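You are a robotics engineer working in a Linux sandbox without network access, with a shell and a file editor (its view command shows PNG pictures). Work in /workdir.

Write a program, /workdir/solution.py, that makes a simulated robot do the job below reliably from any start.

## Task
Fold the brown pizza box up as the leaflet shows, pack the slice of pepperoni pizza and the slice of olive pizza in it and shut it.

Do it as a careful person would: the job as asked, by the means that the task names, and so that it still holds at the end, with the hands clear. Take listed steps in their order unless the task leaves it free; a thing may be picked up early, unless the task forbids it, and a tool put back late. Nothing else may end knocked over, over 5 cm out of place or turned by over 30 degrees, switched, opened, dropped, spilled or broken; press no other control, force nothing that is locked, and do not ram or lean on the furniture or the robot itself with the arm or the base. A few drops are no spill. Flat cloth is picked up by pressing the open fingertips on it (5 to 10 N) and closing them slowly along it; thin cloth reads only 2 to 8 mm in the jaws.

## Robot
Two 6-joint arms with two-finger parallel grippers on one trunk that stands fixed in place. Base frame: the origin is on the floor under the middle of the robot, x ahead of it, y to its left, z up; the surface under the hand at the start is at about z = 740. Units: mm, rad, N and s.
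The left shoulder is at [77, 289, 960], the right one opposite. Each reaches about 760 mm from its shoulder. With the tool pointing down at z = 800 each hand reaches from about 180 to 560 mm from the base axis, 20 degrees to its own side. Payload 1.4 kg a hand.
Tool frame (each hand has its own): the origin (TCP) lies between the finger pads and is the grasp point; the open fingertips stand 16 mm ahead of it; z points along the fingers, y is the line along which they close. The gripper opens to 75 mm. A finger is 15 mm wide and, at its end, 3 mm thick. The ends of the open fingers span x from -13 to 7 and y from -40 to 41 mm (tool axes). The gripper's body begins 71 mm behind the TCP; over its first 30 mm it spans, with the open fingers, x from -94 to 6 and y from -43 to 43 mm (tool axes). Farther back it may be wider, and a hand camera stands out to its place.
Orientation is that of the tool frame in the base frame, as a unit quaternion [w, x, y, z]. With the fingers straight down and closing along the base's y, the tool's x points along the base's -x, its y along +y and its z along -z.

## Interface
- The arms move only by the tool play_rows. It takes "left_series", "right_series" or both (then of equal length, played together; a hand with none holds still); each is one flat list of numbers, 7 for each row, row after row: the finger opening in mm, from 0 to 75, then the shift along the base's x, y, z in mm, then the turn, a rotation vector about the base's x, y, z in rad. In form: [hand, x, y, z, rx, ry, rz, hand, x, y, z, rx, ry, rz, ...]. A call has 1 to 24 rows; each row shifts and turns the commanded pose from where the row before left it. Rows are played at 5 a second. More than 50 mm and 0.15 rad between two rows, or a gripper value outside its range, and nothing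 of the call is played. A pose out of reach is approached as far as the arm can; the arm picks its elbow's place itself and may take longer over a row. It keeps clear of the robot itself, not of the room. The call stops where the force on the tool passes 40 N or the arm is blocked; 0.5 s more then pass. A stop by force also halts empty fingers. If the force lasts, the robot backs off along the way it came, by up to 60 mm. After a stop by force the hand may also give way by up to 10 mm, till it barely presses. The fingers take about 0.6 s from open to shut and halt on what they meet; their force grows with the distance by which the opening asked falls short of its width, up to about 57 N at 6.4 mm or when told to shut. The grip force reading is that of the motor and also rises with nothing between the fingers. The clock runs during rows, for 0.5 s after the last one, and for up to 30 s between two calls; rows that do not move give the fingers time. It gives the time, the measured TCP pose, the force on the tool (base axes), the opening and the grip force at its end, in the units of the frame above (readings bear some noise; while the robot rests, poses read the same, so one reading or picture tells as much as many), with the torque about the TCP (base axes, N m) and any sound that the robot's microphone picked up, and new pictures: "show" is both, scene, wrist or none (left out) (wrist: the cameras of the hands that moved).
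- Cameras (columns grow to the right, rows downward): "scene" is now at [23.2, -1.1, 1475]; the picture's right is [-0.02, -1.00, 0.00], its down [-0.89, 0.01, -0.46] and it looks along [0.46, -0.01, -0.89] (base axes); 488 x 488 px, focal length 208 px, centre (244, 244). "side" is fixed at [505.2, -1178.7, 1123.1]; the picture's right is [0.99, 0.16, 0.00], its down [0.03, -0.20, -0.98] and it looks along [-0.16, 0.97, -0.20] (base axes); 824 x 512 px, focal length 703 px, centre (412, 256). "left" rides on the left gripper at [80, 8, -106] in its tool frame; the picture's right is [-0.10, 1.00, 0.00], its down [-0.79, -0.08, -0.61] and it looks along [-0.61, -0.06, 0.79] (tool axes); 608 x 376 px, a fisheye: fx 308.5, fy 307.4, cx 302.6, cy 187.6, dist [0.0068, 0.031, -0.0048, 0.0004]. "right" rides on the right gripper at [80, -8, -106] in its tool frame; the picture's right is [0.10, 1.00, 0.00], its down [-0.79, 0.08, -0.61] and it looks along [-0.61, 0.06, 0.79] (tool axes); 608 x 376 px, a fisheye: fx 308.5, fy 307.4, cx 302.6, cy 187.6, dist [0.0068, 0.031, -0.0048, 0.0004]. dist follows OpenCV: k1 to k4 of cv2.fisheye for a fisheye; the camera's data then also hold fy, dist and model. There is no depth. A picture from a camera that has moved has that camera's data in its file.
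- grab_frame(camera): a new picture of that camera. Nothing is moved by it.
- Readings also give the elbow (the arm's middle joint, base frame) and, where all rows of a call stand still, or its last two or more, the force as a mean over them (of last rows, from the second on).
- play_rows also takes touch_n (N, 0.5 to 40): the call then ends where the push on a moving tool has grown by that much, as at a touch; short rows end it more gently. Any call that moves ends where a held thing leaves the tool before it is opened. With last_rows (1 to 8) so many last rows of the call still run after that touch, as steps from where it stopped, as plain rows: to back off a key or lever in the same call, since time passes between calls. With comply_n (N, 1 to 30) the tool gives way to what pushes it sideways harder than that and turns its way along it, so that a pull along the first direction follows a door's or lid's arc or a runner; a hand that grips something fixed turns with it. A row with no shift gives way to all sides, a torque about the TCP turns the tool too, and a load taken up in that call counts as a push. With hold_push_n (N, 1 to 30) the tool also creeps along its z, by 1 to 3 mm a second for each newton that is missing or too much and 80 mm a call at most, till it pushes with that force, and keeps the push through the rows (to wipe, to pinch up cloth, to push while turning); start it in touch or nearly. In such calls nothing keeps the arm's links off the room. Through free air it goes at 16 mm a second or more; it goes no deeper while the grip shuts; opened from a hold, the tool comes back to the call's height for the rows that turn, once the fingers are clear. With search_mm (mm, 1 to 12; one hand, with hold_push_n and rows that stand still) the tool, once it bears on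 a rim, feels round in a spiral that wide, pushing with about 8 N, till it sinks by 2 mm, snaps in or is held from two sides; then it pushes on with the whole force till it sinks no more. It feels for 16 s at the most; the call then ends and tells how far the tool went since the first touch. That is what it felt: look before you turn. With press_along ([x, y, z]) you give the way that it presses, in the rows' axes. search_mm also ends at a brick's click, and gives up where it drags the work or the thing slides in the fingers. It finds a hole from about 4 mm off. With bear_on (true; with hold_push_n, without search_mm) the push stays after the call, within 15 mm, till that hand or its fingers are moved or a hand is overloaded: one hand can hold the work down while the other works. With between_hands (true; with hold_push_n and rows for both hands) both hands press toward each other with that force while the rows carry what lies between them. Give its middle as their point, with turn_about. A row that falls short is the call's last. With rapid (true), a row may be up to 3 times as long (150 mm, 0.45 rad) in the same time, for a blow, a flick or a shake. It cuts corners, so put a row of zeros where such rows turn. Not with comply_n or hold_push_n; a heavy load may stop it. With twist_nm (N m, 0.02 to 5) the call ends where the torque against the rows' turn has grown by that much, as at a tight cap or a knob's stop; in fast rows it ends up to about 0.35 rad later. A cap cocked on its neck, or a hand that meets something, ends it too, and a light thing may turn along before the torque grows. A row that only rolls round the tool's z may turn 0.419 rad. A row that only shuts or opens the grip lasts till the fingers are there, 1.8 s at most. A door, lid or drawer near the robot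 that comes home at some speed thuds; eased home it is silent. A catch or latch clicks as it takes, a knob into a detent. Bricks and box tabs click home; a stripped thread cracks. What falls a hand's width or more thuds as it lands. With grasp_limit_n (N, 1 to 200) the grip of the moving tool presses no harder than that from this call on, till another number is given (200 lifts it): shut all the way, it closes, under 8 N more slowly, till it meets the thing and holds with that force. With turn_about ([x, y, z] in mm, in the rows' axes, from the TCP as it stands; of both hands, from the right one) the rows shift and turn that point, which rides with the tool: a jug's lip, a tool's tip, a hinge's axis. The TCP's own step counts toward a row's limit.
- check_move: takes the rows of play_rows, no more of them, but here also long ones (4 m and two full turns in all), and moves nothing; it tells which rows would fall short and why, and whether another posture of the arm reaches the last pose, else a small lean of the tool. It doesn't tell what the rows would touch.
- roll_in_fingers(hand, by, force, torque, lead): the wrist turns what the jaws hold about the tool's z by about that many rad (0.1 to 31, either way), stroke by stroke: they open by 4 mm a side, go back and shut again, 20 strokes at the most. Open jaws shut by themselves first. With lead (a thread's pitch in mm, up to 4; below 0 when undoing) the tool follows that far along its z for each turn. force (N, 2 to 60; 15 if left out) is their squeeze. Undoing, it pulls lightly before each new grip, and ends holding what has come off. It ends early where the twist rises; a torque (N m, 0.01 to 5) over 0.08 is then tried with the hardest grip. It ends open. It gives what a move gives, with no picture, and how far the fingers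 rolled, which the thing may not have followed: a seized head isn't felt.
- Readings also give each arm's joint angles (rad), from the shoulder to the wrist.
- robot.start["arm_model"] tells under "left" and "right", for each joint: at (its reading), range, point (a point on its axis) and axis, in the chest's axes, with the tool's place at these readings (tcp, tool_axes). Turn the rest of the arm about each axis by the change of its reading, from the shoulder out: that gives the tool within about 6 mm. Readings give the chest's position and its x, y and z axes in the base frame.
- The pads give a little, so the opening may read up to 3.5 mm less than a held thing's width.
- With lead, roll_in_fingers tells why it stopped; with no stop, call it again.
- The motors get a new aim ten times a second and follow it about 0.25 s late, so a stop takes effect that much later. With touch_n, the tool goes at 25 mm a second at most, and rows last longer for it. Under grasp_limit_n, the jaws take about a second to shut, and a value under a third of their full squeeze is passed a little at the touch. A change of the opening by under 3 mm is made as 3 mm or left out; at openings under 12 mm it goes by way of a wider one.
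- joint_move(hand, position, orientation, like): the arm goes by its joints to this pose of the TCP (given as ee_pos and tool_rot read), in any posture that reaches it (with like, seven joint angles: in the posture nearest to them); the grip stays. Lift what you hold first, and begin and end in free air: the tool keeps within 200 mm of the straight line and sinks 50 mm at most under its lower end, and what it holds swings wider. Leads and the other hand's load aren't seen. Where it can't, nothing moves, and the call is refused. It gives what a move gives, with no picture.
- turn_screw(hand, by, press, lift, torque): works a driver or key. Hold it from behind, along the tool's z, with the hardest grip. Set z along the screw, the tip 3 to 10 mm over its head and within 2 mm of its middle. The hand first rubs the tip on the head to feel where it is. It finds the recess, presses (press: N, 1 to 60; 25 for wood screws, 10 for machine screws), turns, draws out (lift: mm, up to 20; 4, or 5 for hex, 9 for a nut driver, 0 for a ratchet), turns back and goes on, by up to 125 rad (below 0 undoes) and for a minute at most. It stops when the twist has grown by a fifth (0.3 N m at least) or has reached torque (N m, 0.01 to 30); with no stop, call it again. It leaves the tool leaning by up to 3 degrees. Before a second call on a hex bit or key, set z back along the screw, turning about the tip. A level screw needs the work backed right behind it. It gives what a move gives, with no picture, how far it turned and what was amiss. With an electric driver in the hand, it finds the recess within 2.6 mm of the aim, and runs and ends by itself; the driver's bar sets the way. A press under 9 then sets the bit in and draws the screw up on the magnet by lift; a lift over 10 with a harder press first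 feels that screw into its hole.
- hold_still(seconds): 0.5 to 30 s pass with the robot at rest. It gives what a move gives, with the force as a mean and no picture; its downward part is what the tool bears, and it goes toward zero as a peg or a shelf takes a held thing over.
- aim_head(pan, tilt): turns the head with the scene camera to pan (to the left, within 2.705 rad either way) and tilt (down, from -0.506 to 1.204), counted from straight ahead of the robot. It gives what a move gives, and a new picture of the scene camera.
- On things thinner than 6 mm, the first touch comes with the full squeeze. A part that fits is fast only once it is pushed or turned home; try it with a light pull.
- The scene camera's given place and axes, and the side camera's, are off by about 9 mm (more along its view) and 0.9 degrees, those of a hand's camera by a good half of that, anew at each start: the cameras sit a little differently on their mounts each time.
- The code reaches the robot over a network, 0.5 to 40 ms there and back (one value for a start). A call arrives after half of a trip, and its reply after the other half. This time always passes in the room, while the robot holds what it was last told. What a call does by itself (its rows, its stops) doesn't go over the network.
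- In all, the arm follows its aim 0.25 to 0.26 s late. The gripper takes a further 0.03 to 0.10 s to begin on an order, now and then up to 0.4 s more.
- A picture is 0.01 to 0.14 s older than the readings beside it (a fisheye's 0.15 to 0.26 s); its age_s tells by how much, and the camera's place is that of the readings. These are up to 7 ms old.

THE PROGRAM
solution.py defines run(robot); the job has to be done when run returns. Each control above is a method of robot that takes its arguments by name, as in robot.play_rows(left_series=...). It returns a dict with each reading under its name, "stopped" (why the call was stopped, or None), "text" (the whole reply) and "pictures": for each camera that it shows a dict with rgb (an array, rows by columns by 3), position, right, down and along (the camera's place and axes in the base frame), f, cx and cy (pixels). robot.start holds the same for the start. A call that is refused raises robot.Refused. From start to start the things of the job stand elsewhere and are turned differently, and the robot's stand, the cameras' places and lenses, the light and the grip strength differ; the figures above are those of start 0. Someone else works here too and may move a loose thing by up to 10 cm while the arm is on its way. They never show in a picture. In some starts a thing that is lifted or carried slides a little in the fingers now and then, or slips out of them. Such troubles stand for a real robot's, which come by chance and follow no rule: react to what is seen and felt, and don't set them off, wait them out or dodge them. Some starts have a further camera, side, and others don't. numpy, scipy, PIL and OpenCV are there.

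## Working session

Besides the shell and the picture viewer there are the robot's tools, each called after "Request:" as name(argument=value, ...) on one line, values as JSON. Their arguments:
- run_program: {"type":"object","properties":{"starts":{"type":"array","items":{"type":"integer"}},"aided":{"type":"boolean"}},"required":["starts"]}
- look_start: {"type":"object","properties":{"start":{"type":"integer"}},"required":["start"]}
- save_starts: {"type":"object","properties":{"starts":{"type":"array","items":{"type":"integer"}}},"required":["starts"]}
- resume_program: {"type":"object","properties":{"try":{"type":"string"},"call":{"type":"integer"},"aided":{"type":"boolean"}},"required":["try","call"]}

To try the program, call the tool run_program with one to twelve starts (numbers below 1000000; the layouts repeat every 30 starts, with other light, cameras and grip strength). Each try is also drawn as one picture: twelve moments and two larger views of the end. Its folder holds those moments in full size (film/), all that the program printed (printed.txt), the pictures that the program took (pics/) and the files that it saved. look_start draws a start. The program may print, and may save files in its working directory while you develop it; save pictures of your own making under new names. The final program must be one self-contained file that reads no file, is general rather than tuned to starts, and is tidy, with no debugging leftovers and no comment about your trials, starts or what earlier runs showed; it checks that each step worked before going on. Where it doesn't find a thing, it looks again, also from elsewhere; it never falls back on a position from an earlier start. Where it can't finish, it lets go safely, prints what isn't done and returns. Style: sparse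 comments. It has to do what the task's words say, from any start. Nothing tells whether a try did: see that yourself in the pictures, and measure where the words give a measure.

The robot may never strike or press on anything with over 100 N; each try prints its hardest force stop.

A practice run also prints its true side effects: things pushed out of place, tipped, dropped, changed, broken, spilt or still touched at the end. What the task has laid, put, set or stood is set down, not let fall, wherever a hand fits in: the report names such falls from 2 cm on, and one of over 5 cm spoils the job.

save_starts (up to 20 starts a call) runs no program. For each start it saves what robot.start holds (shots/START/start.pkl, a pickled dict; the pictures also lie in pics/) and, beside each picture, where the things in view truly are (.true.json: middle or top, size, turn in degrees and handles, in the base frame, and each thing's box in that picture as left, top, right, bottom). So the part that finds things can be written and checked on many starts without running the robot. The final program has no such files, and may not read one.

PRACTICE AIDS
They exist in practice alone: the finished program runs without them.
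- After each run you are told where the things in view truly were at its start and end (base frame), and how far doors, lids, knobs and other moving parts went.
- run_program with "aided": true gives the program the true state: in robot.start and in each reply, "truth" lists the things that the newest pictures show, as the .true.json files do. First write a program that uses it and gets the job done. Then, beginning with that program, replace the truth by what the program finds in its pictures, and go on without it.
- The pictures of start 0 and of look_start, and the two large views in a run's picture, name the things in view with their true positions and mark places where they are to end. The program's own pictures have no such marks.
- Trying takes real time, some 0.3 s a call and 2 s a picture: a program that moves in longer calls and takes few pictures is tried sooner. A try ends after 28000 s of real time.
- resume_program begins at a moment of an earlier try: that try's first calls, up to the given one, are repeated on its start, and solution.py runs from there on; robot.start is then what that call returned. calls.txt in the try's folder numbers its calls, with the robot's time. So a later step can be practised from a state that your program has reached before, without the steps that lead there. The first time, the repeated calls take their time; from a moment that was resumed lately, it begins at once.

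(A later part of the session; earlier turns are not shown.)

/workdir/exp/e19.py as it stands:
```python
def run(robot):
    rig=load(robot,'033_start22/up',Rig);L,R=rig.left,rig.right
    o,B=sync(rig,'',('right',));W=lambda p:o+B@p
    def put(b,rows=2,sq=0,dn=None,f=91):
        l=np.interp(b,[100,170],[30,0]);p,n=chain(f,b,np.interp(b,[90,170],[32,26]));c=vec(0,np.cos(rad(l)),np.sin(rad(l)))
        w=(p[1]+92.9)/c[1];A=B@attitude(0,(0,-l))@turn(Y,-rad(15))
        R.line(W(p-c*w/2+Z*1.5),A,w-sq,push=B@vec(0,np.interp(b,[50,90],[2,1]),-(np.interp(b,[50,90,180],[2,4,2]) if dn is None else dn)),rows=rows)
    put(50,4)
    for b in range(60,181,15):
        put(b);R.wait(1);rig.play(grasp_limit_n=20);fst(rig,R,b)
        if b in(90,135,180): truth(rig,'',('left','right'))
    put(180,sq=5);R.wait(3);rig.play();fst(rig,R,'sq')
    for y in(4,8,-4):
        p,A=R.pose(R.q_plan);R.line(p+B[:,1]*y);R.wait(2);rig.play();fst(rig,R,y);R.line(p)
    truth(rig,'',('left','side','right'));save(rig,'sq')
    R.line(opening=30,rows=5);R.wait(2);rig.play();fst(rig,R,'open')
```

```bash
cd /workdir && ls src exp dev && wc -l src/*.py exp/f*.py exp/e19.py
```

```text
dev:
__pycache__
all0.png
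all1.png
an1.py
an2.py
an3.py
an4.py
an5.py
an6.py
cams.py
dbg25.png
dbg26.png
dry.py
geo.py
harness.py
kin.py
last.sh
lay.py
log.sh
m.png
mk.sh
mont.py
o.png
ortho.py
ortho2.py
pnp25.pkl
pnp26.pkl
probe.pkl
t1.py
t2.py
t3.py
t4.py
vis0.py

exp:
e1.py
e10.py
e11.py
e12.py
e13.py
e14.py
e15.py
e16.py
e17.py
e18.py
e19.py
e2.py
e3.py
e4.py
e5.py
e6.py
e7.py
e8.py
e9.py
f1.py
f2.py
f3.py
p1.py
qc.py

src:
a_geo.py
b_arm.py
c_track.py
d_rig.py
  225 src/a_geo.py
  126 src/b_arm.py
  226 src/c_track.py
  115 src/d_rig.py
   98 exp/f1.py
   58 exp/f2.py
   22 exp/f3.py
   16 exp/e19.py
  886 total
```

```bash
cd /workdir && cat src/a_geo.py src/b_arm.py
```

```text
import cv2
import numpy as np
from scipy.ndimage import gaussian_filter, map_coordinates
from scipy.optimize import least_squares
from scipy.spatial.transform import Rotation

TABLE = 740.0
CARD = 2.8
TIP = 16.0
JOINTS = [0, 1, 3, 4, 5, 6]
X, Y, Z = np.eye(3)
DOWN = np.diag([-1.0, 1.0, -1.0])
rad, deg, norm = np.radians, np.degrees, np.linalg.norm


class Failed(Exception):
    pass


def vec(*values):
    return np.array(values, float)


def unit(v):
    return v / (norm(v, axis=-1, keepdims=True) + 1e-12)


def cross(a, b):
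    a, b = np.asarray(a), np.asarray(b)
    return a[..., [1, 2, 0]] * b[..., [2, 0, 1]] - a[..., [2, 0, 1]] * b[..., [1, 2, 0]]


def dot(a, b):
    return (a * b).sum(-1)


def turn(axis, angle):
    x, y, z = axis
    k = np.array([[0, -z, y], [z, 0, -x], [-y, x, 0.0]])
    return np.eye(3) + np.sin(angle) * k + (1 - np.cos(angle)) * k @ k


def rot_exp(v):
    angle = norm(v)
    return turn(v / angle, angle) if angle > 1e-12 else np.eye(3)


def rot_log(r):
    v = vec(r[2, 1] - r[1, 2], r[0, 2] - r[2, 0], r[1, 0] - r[0, 1]) / 2
    s, c = norm(v), (np.trace(r) - 1) / 2
    if c < -0.99:
        return Rotation.from_matrix(r).as_rotvec()
    return v if s < 1e-9 else v * np.arctan2(s, c) / s


def wrap(angle):
    return (angle + np.pi) % (2 * np.pi) - np.pi


def slope(radial, angle):
    return radial * np.sin(angle)[..., None] + Z * np.cos(angle)[..., None]


class Chain:
    """Nominal kinematics of one arm for stacks of poses; the end frame is at the fingertips."""

    UPPER, FORE, CRANK, WRIST = 264.0, 252.2, 0.2402, vec(-44.1, 0, -182.3)
    # Balls that cover the hand: place in the tool frame, radius, and the finger they ride on.
    HAND = np.array([[x, side * y, z, radius, side * rides] for x, y, z, radius, rides in [
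        (0, 1, -6, 7, 1), (-14, 6, -45, 20, 1), (1, 53, -76, 12, 0), (-89, 53, -76, 12, 0),
        (-44, 38, -85, 26, 0), (-70, 0, -85, 26, 0), (-18, 0, -85, 26, 0), (-44, 0, -130, 30, 0),
        (45, 0, -135, 10, 0), (87, 0, -139, 20, 0), (-44, 0, -182, 36, 0)]
        for side in ((1, -1) if y else (1,))], float)
    RADII = np.r_[HAND[:, 3], 37, 52, 45, 45, 45, 45]

    def __init__(self, start, side):
        model = start["arm_model"][side]
        points = np.array(model["point"]) + start["chest position"]
        self.low, self.high = np.array(model["range"])[JOINTS].T
        self.sign, self.foot = 1 if side == "left" else -1, vec(*points[0, :2], points[1, 2])

    def frames(self, q):
        swing, lift, bend, nod, tilt, roll = np.moveaxis(q, -1, 0)
        radial = np.stack([np.cos(swing), -self.sign * np.sin(swing), 0 * swing], -1)
        across, pitch = cross(Z, radial), lift + bend + nod
        shoulder = self.foot + 20 * radial
        elbow = shoulder + self.UPPER * slope(radial, lift)
        knuckle = elbow + self.FORE * slope(radial, lift + bend - self.CRANK)
        way, out = slope(radial, pitch), slope(radial, pitch - np.pi / 2)
        z = way * np.sin(tilt)[..., None] - self.sign * across * np.cos(tilt)[..., None]
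        x = self.sign * cross(z, out) * np.sin(roll)[..., None] - out * np.cos(roll)[..., None]
        r, wrist, zero = np.stack([x, cross(z, x), z], -1), knuckle + 74 * way, 0 * z
        points = np.stack([self.foot + zero, shoulder, elbow, knuckle, wrist, wrist], -2)
        axes = np.stack([zero - self.sign * Z, across, across, across,
                         self.sign * out, -self.sign * z], -2)
        return wrist - r @ self.WRIST, r, points, axes

    def pose(self, q):
        return self.frames(q)[:2]

    def torques(self, q, push):
        p, _, points, axes = self.frames(q)
        return dot(axes, cross(p[..., None, :] - points, push[..., None, :3]) + push[..., None, 3:])

    def balls(self, q, opening):
        p, r, points, axes = self.frames(q)
        hand = self.HAND[:, :3] + np.multiply.outer(opening, self.HAND[:, 4:] * Y / 2)
        elbow, knuckle, wrist = (points[..., i, :] for i in (2, 3, 4))
        arm = [wrist + 64 * self.sign * axes[..., 4, :]]
        arm += [knuckle + (elbow - knuckle) * t for t in np.linspace(0, 1, 5)]
        return np.concatenate([p[..., None, :] + hand @ r.swapaxes(-1, -2), np.stack(arm, -2)], -2)

    def solve(self, p, r):
        """Joint angles, and the reach (mm) that is left."""
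        wrist = p + r @ self.WRIST
        radial, z = unit((wrist - self.foot) * vec(1, 1, 0)), r[..., 2]
        pitch = np.arctan2(dot(z, radial), z[..., 2]) % (2 * np.pi)
        out = slope(radial, pitch - np.pi / 2)
        span = wrist - 74 * slope(radial, pitch) - self.foot - 20 * radial
        length, upper, fore = norm(span, axis=-1), self.UPPER, self.FORE
        bend = np.arccos(np.clip((length ** 2 - upper ** 2 - fore ** 2) / (2 * upper * fore), -1, 0.97))
        lift = (np.arctan2(dot(span, radial), span[..., 2])
                - np.arctan2(fore * np.sin(bend), upper + fore * np.cos(bend)))
        bend = bend + self.CRANK
        q = [-self.sign * np.arctan2(radial[..., 1], radial[..., 0]), lift, bend,
             pitch - lift - bend, np.arccos(np.clip(self.sign * dot(z, cross(radial, Z)), -1, 1)),
             self.sign * np.arctan2(dot(r[..., 0], cross(z, out)), -dot(r[..., 0], out))]
        return np.stack(q, -1), upper + fore - length


class View:
    """One picture with its lens and its camera's pose."""

    def __init__(self, picture, name):
        self.name, self.rgb = name, np.asarray(picture["rgb"])
        self.p = vec(*picture["position"])
        axes = np.array([picture["right"], picture["down"], picture["along"]], float)
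        self.r = Rotation.from_matrix(axes.T).as_matrix()
        self.given = self.p, self.r
        self.focal = vec(picture["f"], picture.get("fy", picture["f"]))
        self.centre = vec(picture["cx"], picture["cy"]) - 0.5
        self.fisheye = picture.get("model") == "fisheye"
        self.dist = np.r_[np.ravel(picture.get("dist", [])), np.zeros(5)]

    def bend(self, angle):
        return angle * np.polyval([*self.dist[3::-1], 1], angle * angle)

    def pixel(self, points):
        c = (points - self.p) @ self.r
        if self.fisheye:
            radius = np.hypot(c[..., 0], c[..., 1]) + 1e-9
            flat = c[..., :2] * (self.bend(np.arctan2(radius, c[..., 2])) / radius)[..., None]
        else:
            flat = c[..., :2] / np.maximum(c[..., 2:], 1e-3)
        return flat * self.focal + self.centre

    def ray(self, pixels):
        flat = (np.asarray(pixels, float) - self.centre) / self.focal
        radius = norm(flat, axis=-1, keepdims=True) + 1e-9
        angles = np.linspace(0, 1.6, 400)
        angle = np.interp(radius, self.bend(angles), angles) if self.fisheye else np.arctan(radius)
        return np.concatenate([flat / radius * np.sin(angle), np.cos(angle)], -1) @ self.r.T

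    def ground(self, pixels, height):
        ray = self.ray(pixels)
        return self.p + ray * (height - self.p[2]) / np.minimum(ray[..., 2:], -1e-3)

    def inside(self, pixels, border=3):
        rows, cols = self.rgb.shape[:2]
        return ((pixels >= border) & (pixels <= vec(cols, rows) - 1 - border)).all(-1)

    def colours(self, points):
        u = self.pixel(points).astype("f4")
        return cv2.remap(self.rgb, u[..., 0], u[..., 1], cv2.INTER_LINEAR), self.inside(u)


def mirrored(half):
    return half + [(-x, y) for x, y in half[::-1]]


def cut_panels():
    """name: parent, a point on the crease, the way out from it, outline (flat, anticlockwise)."""
    panels = {
        "base": (None, (0, 0), (0, 0), mirrored([(86.5, -91.5), (86.5, 91.5)])),
        "front": ("base", (0, -91.5), (0, -1), mirrored([(88, -139.7), (88, -91.5)])),
        "top": ("front", (0, -139.7), (0, -1), mirrored([(84, -146.5), (84, -139.7)])),
        "inner": ("top", (0, -146.5), (0, -1), mirrored(
            [(30, -191), (32, -193.7), (64, -193.7), (65.5, -191), (81.7, -191), (84, -146.5)])),
        "back": ("base", (0, 91.5), (0, 1), mirrored([(86.3, 91.5), (86.3, 139.7)])),
        "lid": ("back", (0, 139.7), (0, 1), mirrored([(82, 139.7), (82, 312.8)])),
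        "flap": ("lid", (0, 312.8), (0, 1), mirrored([(78, 312.8), (66, 353.5)])),
    }
    paired = {
        "side": ("base", (86.5, 0), (1, 0),
                 [(86.5, -88.3), (134.7, -88.3), (134.7, 88.3), (86.5, 88.3)]),
        "front ear": ("side", (111, -88.3), (0, -1),
                      [(90, -146.5), (124, -146.5), (133, -129), (133, -88.3), (90, -88.3)]),
        "back ear": ("side", (111, 88.3), (0, 1),
                     [(89.7, 88.3), (132.7, 88.3), (132.7, 124.5), (123.5, 144), (89.7, 144)]),
        "wing": ("lid", (82, 226), (1, 0),
                 [(82, 146.5), (90, 148.3), (100, 154), (107, 162.5), (113, 172), (122, 191),
                  (122, 290.5), (82, 306.4)]),
    }
    for sign in (1, -1):
        for name, (parent, point, out, outline) in paired.items():
            panels[name, sign] = (
                (parent, sign) if parent in paired else parent,
                (sign * point[0], point[1]), (sign * out[0], out[1]),
                [(sign * x, y) for x, y in outline[::sign]])
    return {name: (parent, vec(*point, 0), vec(*out, 0), np.c_[outline, np.zeros(len(outline))])
            for name, (parent, point, out, outline) in panels.items()}


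PANELS = cut_panels()
HINGES = list(PANELS)[1:]


def panel_frames(place, angles):
    frames = {"base": (vec(place[0], place[1], TABLE + CARD / 2), turn(Z, place[2]))}
    for name, angle in zip(HINGES, angles):
        parent, point, out, _ = PANELS[name]
        p, r = frames[parent]
        own = r @ turn(cross(out, Z), angle)
        frames[name] = p + r @ point - own @ point, own
    return frames
LINK_MASS = vec(1.47, 0.98, 0.47, 0.40, 0.75)
STIFFNESS = vec(80, 80, 80, 10, 10, 10) * 1e3
JOINT_MARGIN = vec(0.1, 0.1, 0.1, 0.08, 0.1, 0.06)
HOME = vec(0.4, 0.7, 1.5, 0.9, 1.57, 0.0)


class Arm:
    """One arm: its error model, its planned rows, and the pose that it was last told."""

    # Joint offsets, joint gains, backlash, shift of the base, shift and turn of the camera.
    MEAN = np.r_[np.zeros(12), vec(-3, -1, 0, -1, 0, -1.5) / 1e3, np.zeros(9)]
    SPREAD = np.r_[vec(20, 25, 25, 45, 45, 50) / 1e3, np.full(6, 0.01), np.full(6, 0.0012),
                   2, 2, 4, np.full(3, 6.0), np.full(3, 0.009)]

    def __init__(self, start, side):
        self.side, self.sign = side, 1 if side == "left" else -1
        self.chain = Chain(start, side)
        self.errors = self.MEAN.copy()
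        self.read(start)
        self.told = self.chain.pose(self.q)
        self.q_told, self.q_plan = self.q.copy(), self.q.copy()
        self.drift, self.trail, self.rows = np.zeros(6), np.zeros((2, 6)), []
        self.opening, self.push = 75.0, np.zeros(6)
        view = View(start["pictures"][side], side)
        w, x, y, z = start[side + "_tool_rot"]
        r = Rotation.from_quat([x, y, z, w]).as_matrix()
        self.mount = r.T @ (view.p - start[side + "_ee_pos"]) - TIP * Z, r.T @ view.r

    def read(self, reply):
        self.q = np.array(reply[self.side + "_joint angles"])[JOINTS]
        self.width = reply[self.side + "_width"]
        self.force = vec(*reply.get(self.side + "_mean force", reply[self.side + "_force"]))

    def true_joints(self, q, errors):
        return q + errors[:6] + errors[6:12] * (q - HOME) + errors[12:18] * self.drift

    def pose(self, q=None, errors=None):
        errors = self.errors if errors is None else errors
        p, r = self.chain.pose(self.true_joints(self.q if q is None else q, errors))
        return p + errors[18:21], r

    def balls(self, q, opening=None):
        opening = self.opening if opening is None else opening
        return self.chain.balls(self.true_joints(q, self.errors), opening) + self.errors[18:21]

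    def camera(self, q=None, errors=None):
        errors = self.errors if errors is None else errors
        p, r = self.pose(q, errors)
        return p + r @ (self.mount[0] + errors[21:24]), r @ rot_exp(errors[24:]) @ self.mount[1]

    def solve(self, p, r):
        """Joint readings for stacked true poses, and the room (rad) to the nearest limit."""
        e, chain = self.errors, self.chain
        q, spare = chain.solve(p - e[18:21], r)
        q = (q - self.true_joints(np.zeros(6), e)) / (1 + e[6:12])
        room = np.minimum(q - chain.low, chain.high - q) - JOINT_MARGIN
        return q, np.minimum(room.min(-1), (spare - 6) / 100)

    def dead_band(self, q):
        """How far each joint trails its aim through friction."""
        p, r, points, axes = self.chain.frames(q)
        centres = np.vstack([(points[1:4] + points[2:5]) / 2, points[5], p + r @ vec(-35, 0, -100)])
        load = abs(LINK_MASS @ cross(centres - points[1], 9.81e-3 * Z) @ axes[1])
        return vec(5, 3 + 2.1 * load, 15, 13, 10, 9) / 1e3

    def lead(self, q):
        band = self.dead_band(q) + np.where(self.drift > 0, *self.trail)
        return self.drift * band + self.chain.torques(q, self.push) / STIFFNESS

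    def last_aim(self):
        return self.rows[-1][0] if self.rows else self.q_told

    def add_aim(self, aim):
        aim = np.clip(aim, self.chain.low + 0.03, self.chain.high - 0.03)
        last = self.last_aim()
        (p0, r0), (p1, r1) = self.chain.pose(last), self.chain.pose(aim)
        count = int(max(norm(p1 - p0) / 45, norm(rot_log(r1 @ r0.T)) / 0.135)) + 1
        self.rows += [(last + (aim - last) * (i + 1) / count, self.opening) for i in range(count)]

    def add(self, q):
        self.drift = np.clip(self.drift + (q - self.q_plan) / 0.002, -1, 1)
        self.q_plan = q
        self.add_aim(q + self.lead(q))

    def line(self, p=None, r=None, opening=None, push=None, step=30.0, rows=1):
        """Plan a straight move of the fingertips; push is the force to press with at its end."""
        p0, r0 = self.pose(self.q_plan)
        p, r = p0 if p is None else p, r0 if r is None else r
        spin = rot_log(r @ r0.T)
        pushes = self.push, self.push if push is None else np.r_[push, 0, 0, 0][:6]
        openings = self.opening, self.opening if opening is None else opening
        count = int(max(rows, np.ceil(norm(p - p0) / step), np.ceil(norm(spin) / 0.11)))
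        for t in np.arange(1, count + 1) / count:
            self.push = pushes[0] + (pushes[1] - pushes[0]) * t
            self.opening = openings[0] + (openings[1] - openings[0]) * t
            q, room = self.solve(p0 + (p - p0) * t, rot_exp(spin * t) @ r0)
            if room < -0.25:
                raise Failed(f"a pose is out of the {self.side} arm's reach")
            self.add(q)

    def wait(self, rows):
        self.rows += [(self.last_aim(), self.opening)] * rows

    def trim(self):
        """Learn from what the joints still lack, and plan a row that takes it up."""
        error = self.q_plan - self.q
        self.trail += np.array([self.drift > 0.9, self.drift < -0.9]) * error * self.drift
        self.trail = np.clip(self.trail, -0.4 * self.dead_band(self.q), 0.6 * self.dead_band(self.q))
        self.drift = np.where(np.abs(error) > 0.003, np.sign(error), self.drift)
        self.add_aim(self.q_plan + self.lead(self.q_plan))

    def series(self, count):
        self.wait(max(0, count - len(self.rows)))
        values = []
        for self.q_told, opening in self.rows[:count]:
            p, r = self.chain.pose(self.q_told)
            shift = p - TIP * r[:, 2] - self.told[0] + TIP * self.told[1][:, 2]
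            values += [np.clip(opening, 0, 75), *shift, *rot_log(r @ self.told[1].T)]
            self.told = p, r
        del self.rows[:count]
        return [float(v) for v in values]

    def forget_plan(self):
        self.rows, self.push, self.drift = [], np.zeros(6), np.zeros(6)
        self.q_told, self.q_plan = self.q.copy(), self.q.copy()
        self.told = self.chain.pose(self.q)
```

```bash
cd /workdir && cat src/c_track.py src/d_rig.py
```

```text
def edge_samples(step=5.0):
    """Points on the cut edges and creases: panel, place, direction, and the panel across."""
    names, rows = list(PANELS), []
    for name, (parent, point, out, outline) in PANELS.items():
        children = [child for child in HINGES if PANELS[child][0] == name]
        for a, b in zip(outline, np.roll(outline, -1, 0)):
            if any(max(abs((v - PANELS[c][1]) @ PANELS[c][2]) for v in (a, b)) < 0.1
                   for c in children):
                continue
            crease = parent and max(abs((v - point) @ out) for v in (a, b)) < 0.1
            count = int(norm(b - a) / step)
            for t in (np.arange(count) + 0.5) / max(count, 1):
                rows.append([names.index(name), *(a + (b - a) * t), *unit(b - a),
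                             names.index(parent) if crease else -1])
    rows = np.array(rows)
    return rows[:, 0].astype(int), rows[:, 1:4], rows[:, 4:7], rows[:, 7].astype(int)


def carried_by(name):
    return [] if name == "base" else [name] + carried_by(PANELS[name][0])


SAMPLES = edge_samples()
CARRIES = np.array([[hinge in carried_by(name) for hinge in HINGES] for name in PANELS])
HULLS = [cv2.convexHull(panel[3][:, :2].astype("f4"))[:, 0].astype(float)
         for panel in PANELS.values()]


def cast(frames, origin, rays):
    """How far along each ray each panel lies; inf where the ray misses it."""
    hits = []
    for (p, r), hull in zip(frames.values(), HULLS):
        start, way = (origin - p) @ r, rays @ r
        far = -start[2] / np.where(np.abs(way[:, 2]) < 1e-9, 1e-9, way[:, 2])
        spot = start[:2] + way[:, :2] * far[:, None]
        outward = (np.roll(hull, -1, 0) - hull) @ np.array([[0, -1], [1, 0]])
        within = (spot @ outward.T <= (hull * outward).sum(1)).all(1)
        hits.append(np.where(within & (far > 0), far, np.inf))
    return np.array(hits).T


def sample(image, pixels):
    return map_coordinates(image, [pixels[..., 1], pixels[..., 0]], order=1, mode="nearest")


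class Tracker:
    """A Kalman filter over the box's place and folds and the errors of arms and cameras."""

    PLACE, FOLDS = slice(0, 3), slice(3, 17)
    CAMERAS = {"left": slice(17, 44), "right": slice(44, 71), "scene": slice(71, 77)}

    def __init__(self, arms):
        self.arms = arms
        self.x = np.r_[np.zeros(17), Arm.MEAN, Arm.MEAN, np.zeros(6)]
        spread = np.r_[15, 15, 0.05, np.full(14, 1e-3), Arm.SPREAD, Arm.SPREAD,
                       9, 9, 14, np.full(3, 0.015)]
        self.cov = np.diag(spread ** 2)

    def adopt(self, x, cov):
        self.x, self.cov = x, cov
        for side, arm in self.arms.items():
            arm.errors = x[self.CAMERAS[side]].copy()

    def frames(self):
        return panel_frames(self.x[self.PLACE], self.x[self.FOLDS])

    def angle(self, name):
        return deg(self.x[3 + HINGES.index(name)])

    def spread(self, name):
        return deg(np.sqrt(np.diag(self.cov)[3 + HINGES.index(name)]))

    def reset(self, index, value, spread):
        self.x[index], self.cov[index], self.cov[:, index] = value, 0, 0
        self.cov[index, index] = spread ** 2

    def expect(self, name, angle, spread):
        self.reset(3 + HINGES.index(name), rad(angle), rad(spread))

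    def loosen(self, shift):
        self.cov[:3, :3] += np.diag(vec(shift, shift, shift / 150) ** 2)

    def camera(self, view, x):
        errors, play = x[self.CAMERAS[view.name]], np.r_[x[77:], np.zeros(6)][:6]
        if view.name in self.arms:
            arm = self.arms[view.name]
            return arm.camera(arm.q + play, errors)
        return view.given[0] + errors[:3], rot_exp(errors[3:]) @ view.given[1]

    def aim(self, view):
        view.p, view.r = self.camera(view, self.x)
        return view

    def camera_twists(self, view, x):
        p, r = self.camera(view, x)
        twists = np.zeros((len(x), 6))
        for i in [*range(77)[self.CAMERAS[view.name]], *range(77, len(x))]:
            p1, r1 = self.camera(view, x + 1e-4 * (np.arange(len(x)) == i))
            spin = rot_log(r1 @ r.T) / 1e-4
            twists[i] = -np.r_[(p1 - p) / 1e-4 + cross(p, spin), spin]
        return twists

    def edges(self, view, x, twists):
        """The box's visible edges in the picture, and how they shift with the state."""
        view.p, view.r = self.camera(view, x)
        frames = panel_frames(x[self.PLACE], x[self.FOLDS])
        panel, spot, way, across = SAMPLES
        origins, rots = (np.array(v) for v in zip(*frames.values()))
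        point = origins[panel] + np.einsum("nij,nj->ni", rots[panel], spot)
        along, normal = np.einsum("nij,nj->ni", rots[panel], way), rots[panel][:, :, 2]
        out = cross(along, normal)
        facing = (unit(view.p - point) * normal).sum(1)
        hits = cast(frames, view.p, unit(point - view.p))
        rows = np.arange(len(panel))
        hits[rows, panel] = hits[rows, np.where(across < 0, panel, across)] = np.inf
        seen = hits.min(1) > norm(point - view.p, axis=1) - 1.5
        point = point + normal * np.sign(facing)[:, None] * CARD / 2
        pixel = view.pixel(point)
        slopes = np.stack([view.pixel(point + axis * 0.1) - pixel for axis in np.eye(3)], -1) * 10
        side = unit(np.einsum("nij,nj->ni", slopes, along)) @ np.array([[0, 1], [-1, 0]])
        gain = np.einsum("ni,nij->nj", side, slopes)
        flip = np.sign((gain * out).sum(1))[:, None]
        side, gain = side * flip, gain * flip
        twists = twists.copy()
        twists[:3] = [*X, 0, 0, 0], [*Y, 0, 0, 0], [*cross(origins[0], Z), *Z]
        for i, name in enumerate(HINGES):
            (p, r), (_, pivot, outward, _) = frames[name], PANELS[name]
            axis = r @ cross(outward, Z)
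            twists[3 + i] = np.r_[cross(p + r @ pivot, axis), axis]
        jac = np.c_[gain, cross(point, gain)] @ twists.T
        jac[:, self.FOLDS] *= CARRIES[panel]
        scale = norm(gain, axis=1)
        beyond = view.ray(pixel + side * (2 + 5 * scale)[:, None])
        outline = (across < 0) & np.isinf(cast(frames, view.p, beyond).min(1))
        flat = (across >= 0) & ((normal * rots[across][:, :, 2]).sum(1) > 0.97)
        flat &= ~np.isin(panel, [list(PANELS).index(name) for name in ("top", "inner")])
        keep = seen & view.inside(pixel, 5) & (outline | flat) & (np.abs(facing) > 0.12)
        return {"pixel": pixel[keep], "side": side[keep], "jac": jac[keep], "panel": panel[keep],
                "outline": outline[keep], "flat": flat[keep], "scale": (gain * out).sum(1)[keep]}

    @staticmethod
    def match(layers, edges, reach):
        """Search across each edge for its place in the picture."""
        brown, light = layers
        steps = np.linspace(-1, 1, 49 if reach.max() > 8 else 25)
        offsets = reach[:, None] * steps

        def at(image, shift):
            moved = offsets + np.reshape(shift, (-1, 1))
            return sample(image, edges["pixel"][:, None] + edges["side"][:, None] * moved[..., None])

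        rim = (at(brown, -1) - at(brown, 1)) / (at(light, -3) + 20) * (at(light, 4) > 55)
        wide = np.maximum(edges["scale"] * 4, 2)
        middle = (at(light, 0) + at(light, wide / 4) + at(light, -wide / 4)) / 3
        groove = 4 * (np.minimum(at(light, -wide), at(light, wide)) - middle) / (middle + 20)
        groove *= at(brown, 0) > 0.3 * middle
        score = np.where(edges["outline"][:, None], rim, groove * (reach < 12)[:, None])
        best = (score * (1 - 0.3 * steps ** 2)).argmax(1)
        rows = np.arange(len(best))
        return offsets[rows, best], (score[rows, best] > 0.1) & (np.abs(steps[best]) < 1)

    def update(self, view):
        image = gaussian_filter(view.rgb.astype("f4"), (0.7, 0.7, 0))
        layers = image[..., 0] - image[..., 2], image.mean(2)
        prior = np.r_[self.x, np.zeros(6)]
        cov = np.diag(np.r_[np.zeros(77), np.full(6, 0.002 ** 2)])
        cov[:77, :77] = self.cov
        root = np.linalg.cholesky(cov + 1e-14 * np.eye(83))
        x, twists = prior, self.camera_twists(view, prior)
        for share in (3, 2, 1.3, 0.8, 0.5, 0.3, 0.15, 0, 0):
            edges = self.edges(view, x, twists)
            if len(edges["pixel"]) < 12:
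                return 0.0
            jac = edges["jac"] @ root
            reach = np.clip(np.minimum(norm(jac, axis=1), 20) * share, 3, None)
            shift, found = self.match(layers, edges, reach)
            wanted, miss = shift + edges["jac"] @ (x - prior), shift
            for power in (1, 1, 2, 2):
                weight = found / (1 + (miss * 3 / reach) ** 2) ** power / (reach / 2) ** 2
                info = np.eye(83) + (jac.T * weight) @ jac
                step = np.linalg.solve(info, (jac.T * weight) @ wanted)
                miss = wanted - jac @ step
            x = prior + root @ step
        view.p, view.r = self.camera(view, x)
        view.edges, view.good = edges, found & (np.abs(miss) < 1.5)
        self.adopt(x[:77], (root @ np.linalg.solve(info, root.T))[:77, :77])
        return view.good.mean()

    def see_fingertips(self, view):
        """The open fingertips in the picture tell where the camera sits on the hand."""
        arm = self.arms[view.name]
        value = gaussian_filter(view.rgb.max(2).astype("f4"), 0.6)
        tips = np.array([[6, sign * (arm.width / 2 + 1), 0] for sign in (-1, 1)])

        def predict(x):
            view.p, view.r = self.camera(view, x)
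            p, r = arm.pose(errors=x[self.CAMERAS[arm.side]])
            return view.pixel(p + tips @ r.T).ravel()

        seen = []
        for u in predict(self.x).reshape(2, 2):
            left, top = int(u[0]) - 45, int(u[1]) - 45
            patch = cv2.resize(value[top:top + 110, left:left + 90], None, fx=4, fy=4,
                               interpolation=cv2.INTER_CUBIC)
            level = (np.percentile(patch[-40:], 10) + np.median(patch[:120])) / 2
            labels = cv2.connectedComponents((patch < level).astype("u1"))[1]
            rows, cols = np.nonzero(labels == np.bincount(labels[-1], minlength=2)[1:].argmax() + 1)
            if len(rows) < 500:
                return False
            end = (rows > rows.min() + 4) & (rows < rows.min() + 12)
            if rows.min() == 0 or not 4 < np.ptp(cols[end]) < 48:
                return False
            seen += [left + (cols[end].mean() + 0.5) / 4 - 0.5, top + rows.min() / 4 - 0.5]
        x = self.x
        for _ in range(3):
            now, jac = predict(x), np.zeros((4, 77))
            for i in range(77)[self.CAMERAS[arm.side]][21:]:
                jac[:, i] = (predict(x + 1e-4 * (np.arange(77) == i)) - now) / 1e-4
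            error = seen - now + jac @ (x - self.x)
            doubt = np.linalg.inv(jac @ self.cov @ jac.T + 0.6 * np.eye(4))
            gain = self.cov @ jac.T @ doubt
            x = self.x + gain @ error
        if error @ doubt @ error > 30:
            return False
        self.adopt(x, self.cov - gain @ jac @ self.cov)
        return True
def attitude(heading, lean=(0, 0)):
    """The tool pointing down, turned by heading; lean (degrees) is the way the wrist goes over."""
    return rot_exp(rad(cross(Z, vec(*lean[:2], 0)))) @ turn(Z, rad(heading)) @ DOWN


def block(p, r, low, high):
    low, high = vec(*low), vec(*high)
    return p + r @ (low + high) / 2, r, (high - low) / 2


def gap(balls, radii, blocks):
    """The least distance between each stack of balls and some blocks."""
    least = np.full(balls.shape[:-2], 1e3)
    for centre, r, half in blocks:
        d = np.abs((balls - centre) @ r) - half
        far = norm(np.maximum(d, 0), axis=-1) + np.minimum(d.max(-1), 0) - radii
        least = np.minimum(least, far.min(-1))
    return least


def gap_between(a, b):
    square = dot(a, a)[..., None] + dot(b, b)[..., None, :] - 2 * a @ b.swapaxes(-1, -2)
    return (np.sqrt(np.abs(square)) - Chain.RADII[:, None] - Chain.RADII).min((-1, -2))


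def card_blocks(frames):
    return [block(p, r, PANELS[name][3].min(0) - 1.4 * Z, PANELS[name][3].max(0) + 1.4 * Z)
            for name, (p, r) in frames.items()]


TRUNK = [block(np.zeros(3), np.eye(3), (-165, -435, 793), (165, 435, 860)),
         block(np.zeros(3), np.eye(3), (-100, -350, 860), (105, 350, 1500))]
TOP = block(np.zeros(3), np.eye(3), (0, -1e3, 0), (1e3, 1e3, TABLE))


class Rig:
    """Both arms and the cameras."""

    def __init__(self, robot):
        self.robot = robot
        self.left, self.right = Arm(robot.start, "left"), Arm(robot.start, "right")
        self.arms = {"left": self.left, "right": self.right}
        self.box = Tracker(self.arms)
        self.things = {}
        self.random = np.random.default_rng(1)

    def other(self, arm):
        return self.right if arm is self.left else self.left

    def room(self, arm, q):
        """How much more than the usual distance the arm keeps from everything."""
        other, true = self.other(arm), arm.balls(q)
        told = arm.chain.balls(q, arm.opening)
        return np.min([
            gap(told[..., :-3, :], Chain.RADII[:-3], TRUNK) - 22,
            gap_between(told, other.chain.balls(other.last_aim(), other.opening)) - 35,
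            gap_between(true, other.balls(other.q_plan)) - 25,
            gap(true, Chain.RADII, [TOP, *self.things.values(), *card_blocks(self.box.frames())]) - 30],
            axis=0)

    def route(self, arm, goal):
        """Plan a clear way to some joint angles."""
        start, share = arm.q_plan, np.linspace(0, 1, 16)[:, None]
        ends = np.minimum(self.room(arm, np.array([start, goal])) - 3, 0)
        allowed = np.r_[ends[0] * (1 - share[:, 0]), ends[1] * share[:, 0]]
        for spread in (0.1, 0.25, 0.5, 0.8):
            stray = self.random.normal(0, spread, (120, 6)) * self.random.random((120, 1)) ** 0.5
            stray[0] = 0
            via = np.clip((start + goal) / 2 + stray, arm.chain.low + 0.25, arm.chain.high - 0.25)
            ways = np.concatenate([start + (via - start)[:, None] * share,
                                   via[:, None] + (goal - via)[:, None] * share], 1)
            clear = (self.room(arm, ways) >= allowed).all(1)
            if clear.any():
                best = via[np.where(clear, norm(stray, axis=1), np.inf).argmin()]
                for a, b in ((start, best), (best, goal)):
                    count = int(np.abs(b - a).max() / 0.1) + 1
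                    for t in np.arange(1, count + 1) / count:
                        arm.add(a + (b - a) * t)
                return
        raise Failed(f"there is no clear way for the {arm.side} arm")

    def travel(self, arm, p, r, opening=None):
        goal, room = arm.solve(p, r)
        if room < -0.25:
            raise Failed(f"a pose is out of the {arm.side} arm's reach")
        arm.push = np.zeros(6)
        arm.opening = arm.opening if opening is None else opening
        self.route(arm, goal)

    def play(self, **options):
        while any(arm.rows for arm in self.arms.values()):
            count = min(24, max(len(arm.rows) for arm in self.arms.values()))
            series = {side + "_series": arm.series(count)
                      for side, arm in self.arms.items() if arm.rows}
            reply = self.robot.play_rows(**series, **options)
            for arm in self.arms.values():
                arm.read(reply)
            if reply["stopped"]:
                for side, arm in self.arms.items():
                    if side + "_series" in series:
                        arm.forget_plan()
                return False
        return True

    def settle(self, arm, within=1.5):
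        self.play()
        for _ in range(3):
            if norm(arm.pose()[0] - arm.pose(arm.q_plan)[0]) < within:
                break
            arm.trim()
            arm.wait(1)
            self.play()

    def picture(self, camera):
        return self.box.aim(View(self.robot.grab_frame(camera=camera)["pictures"][camera], camera))
```

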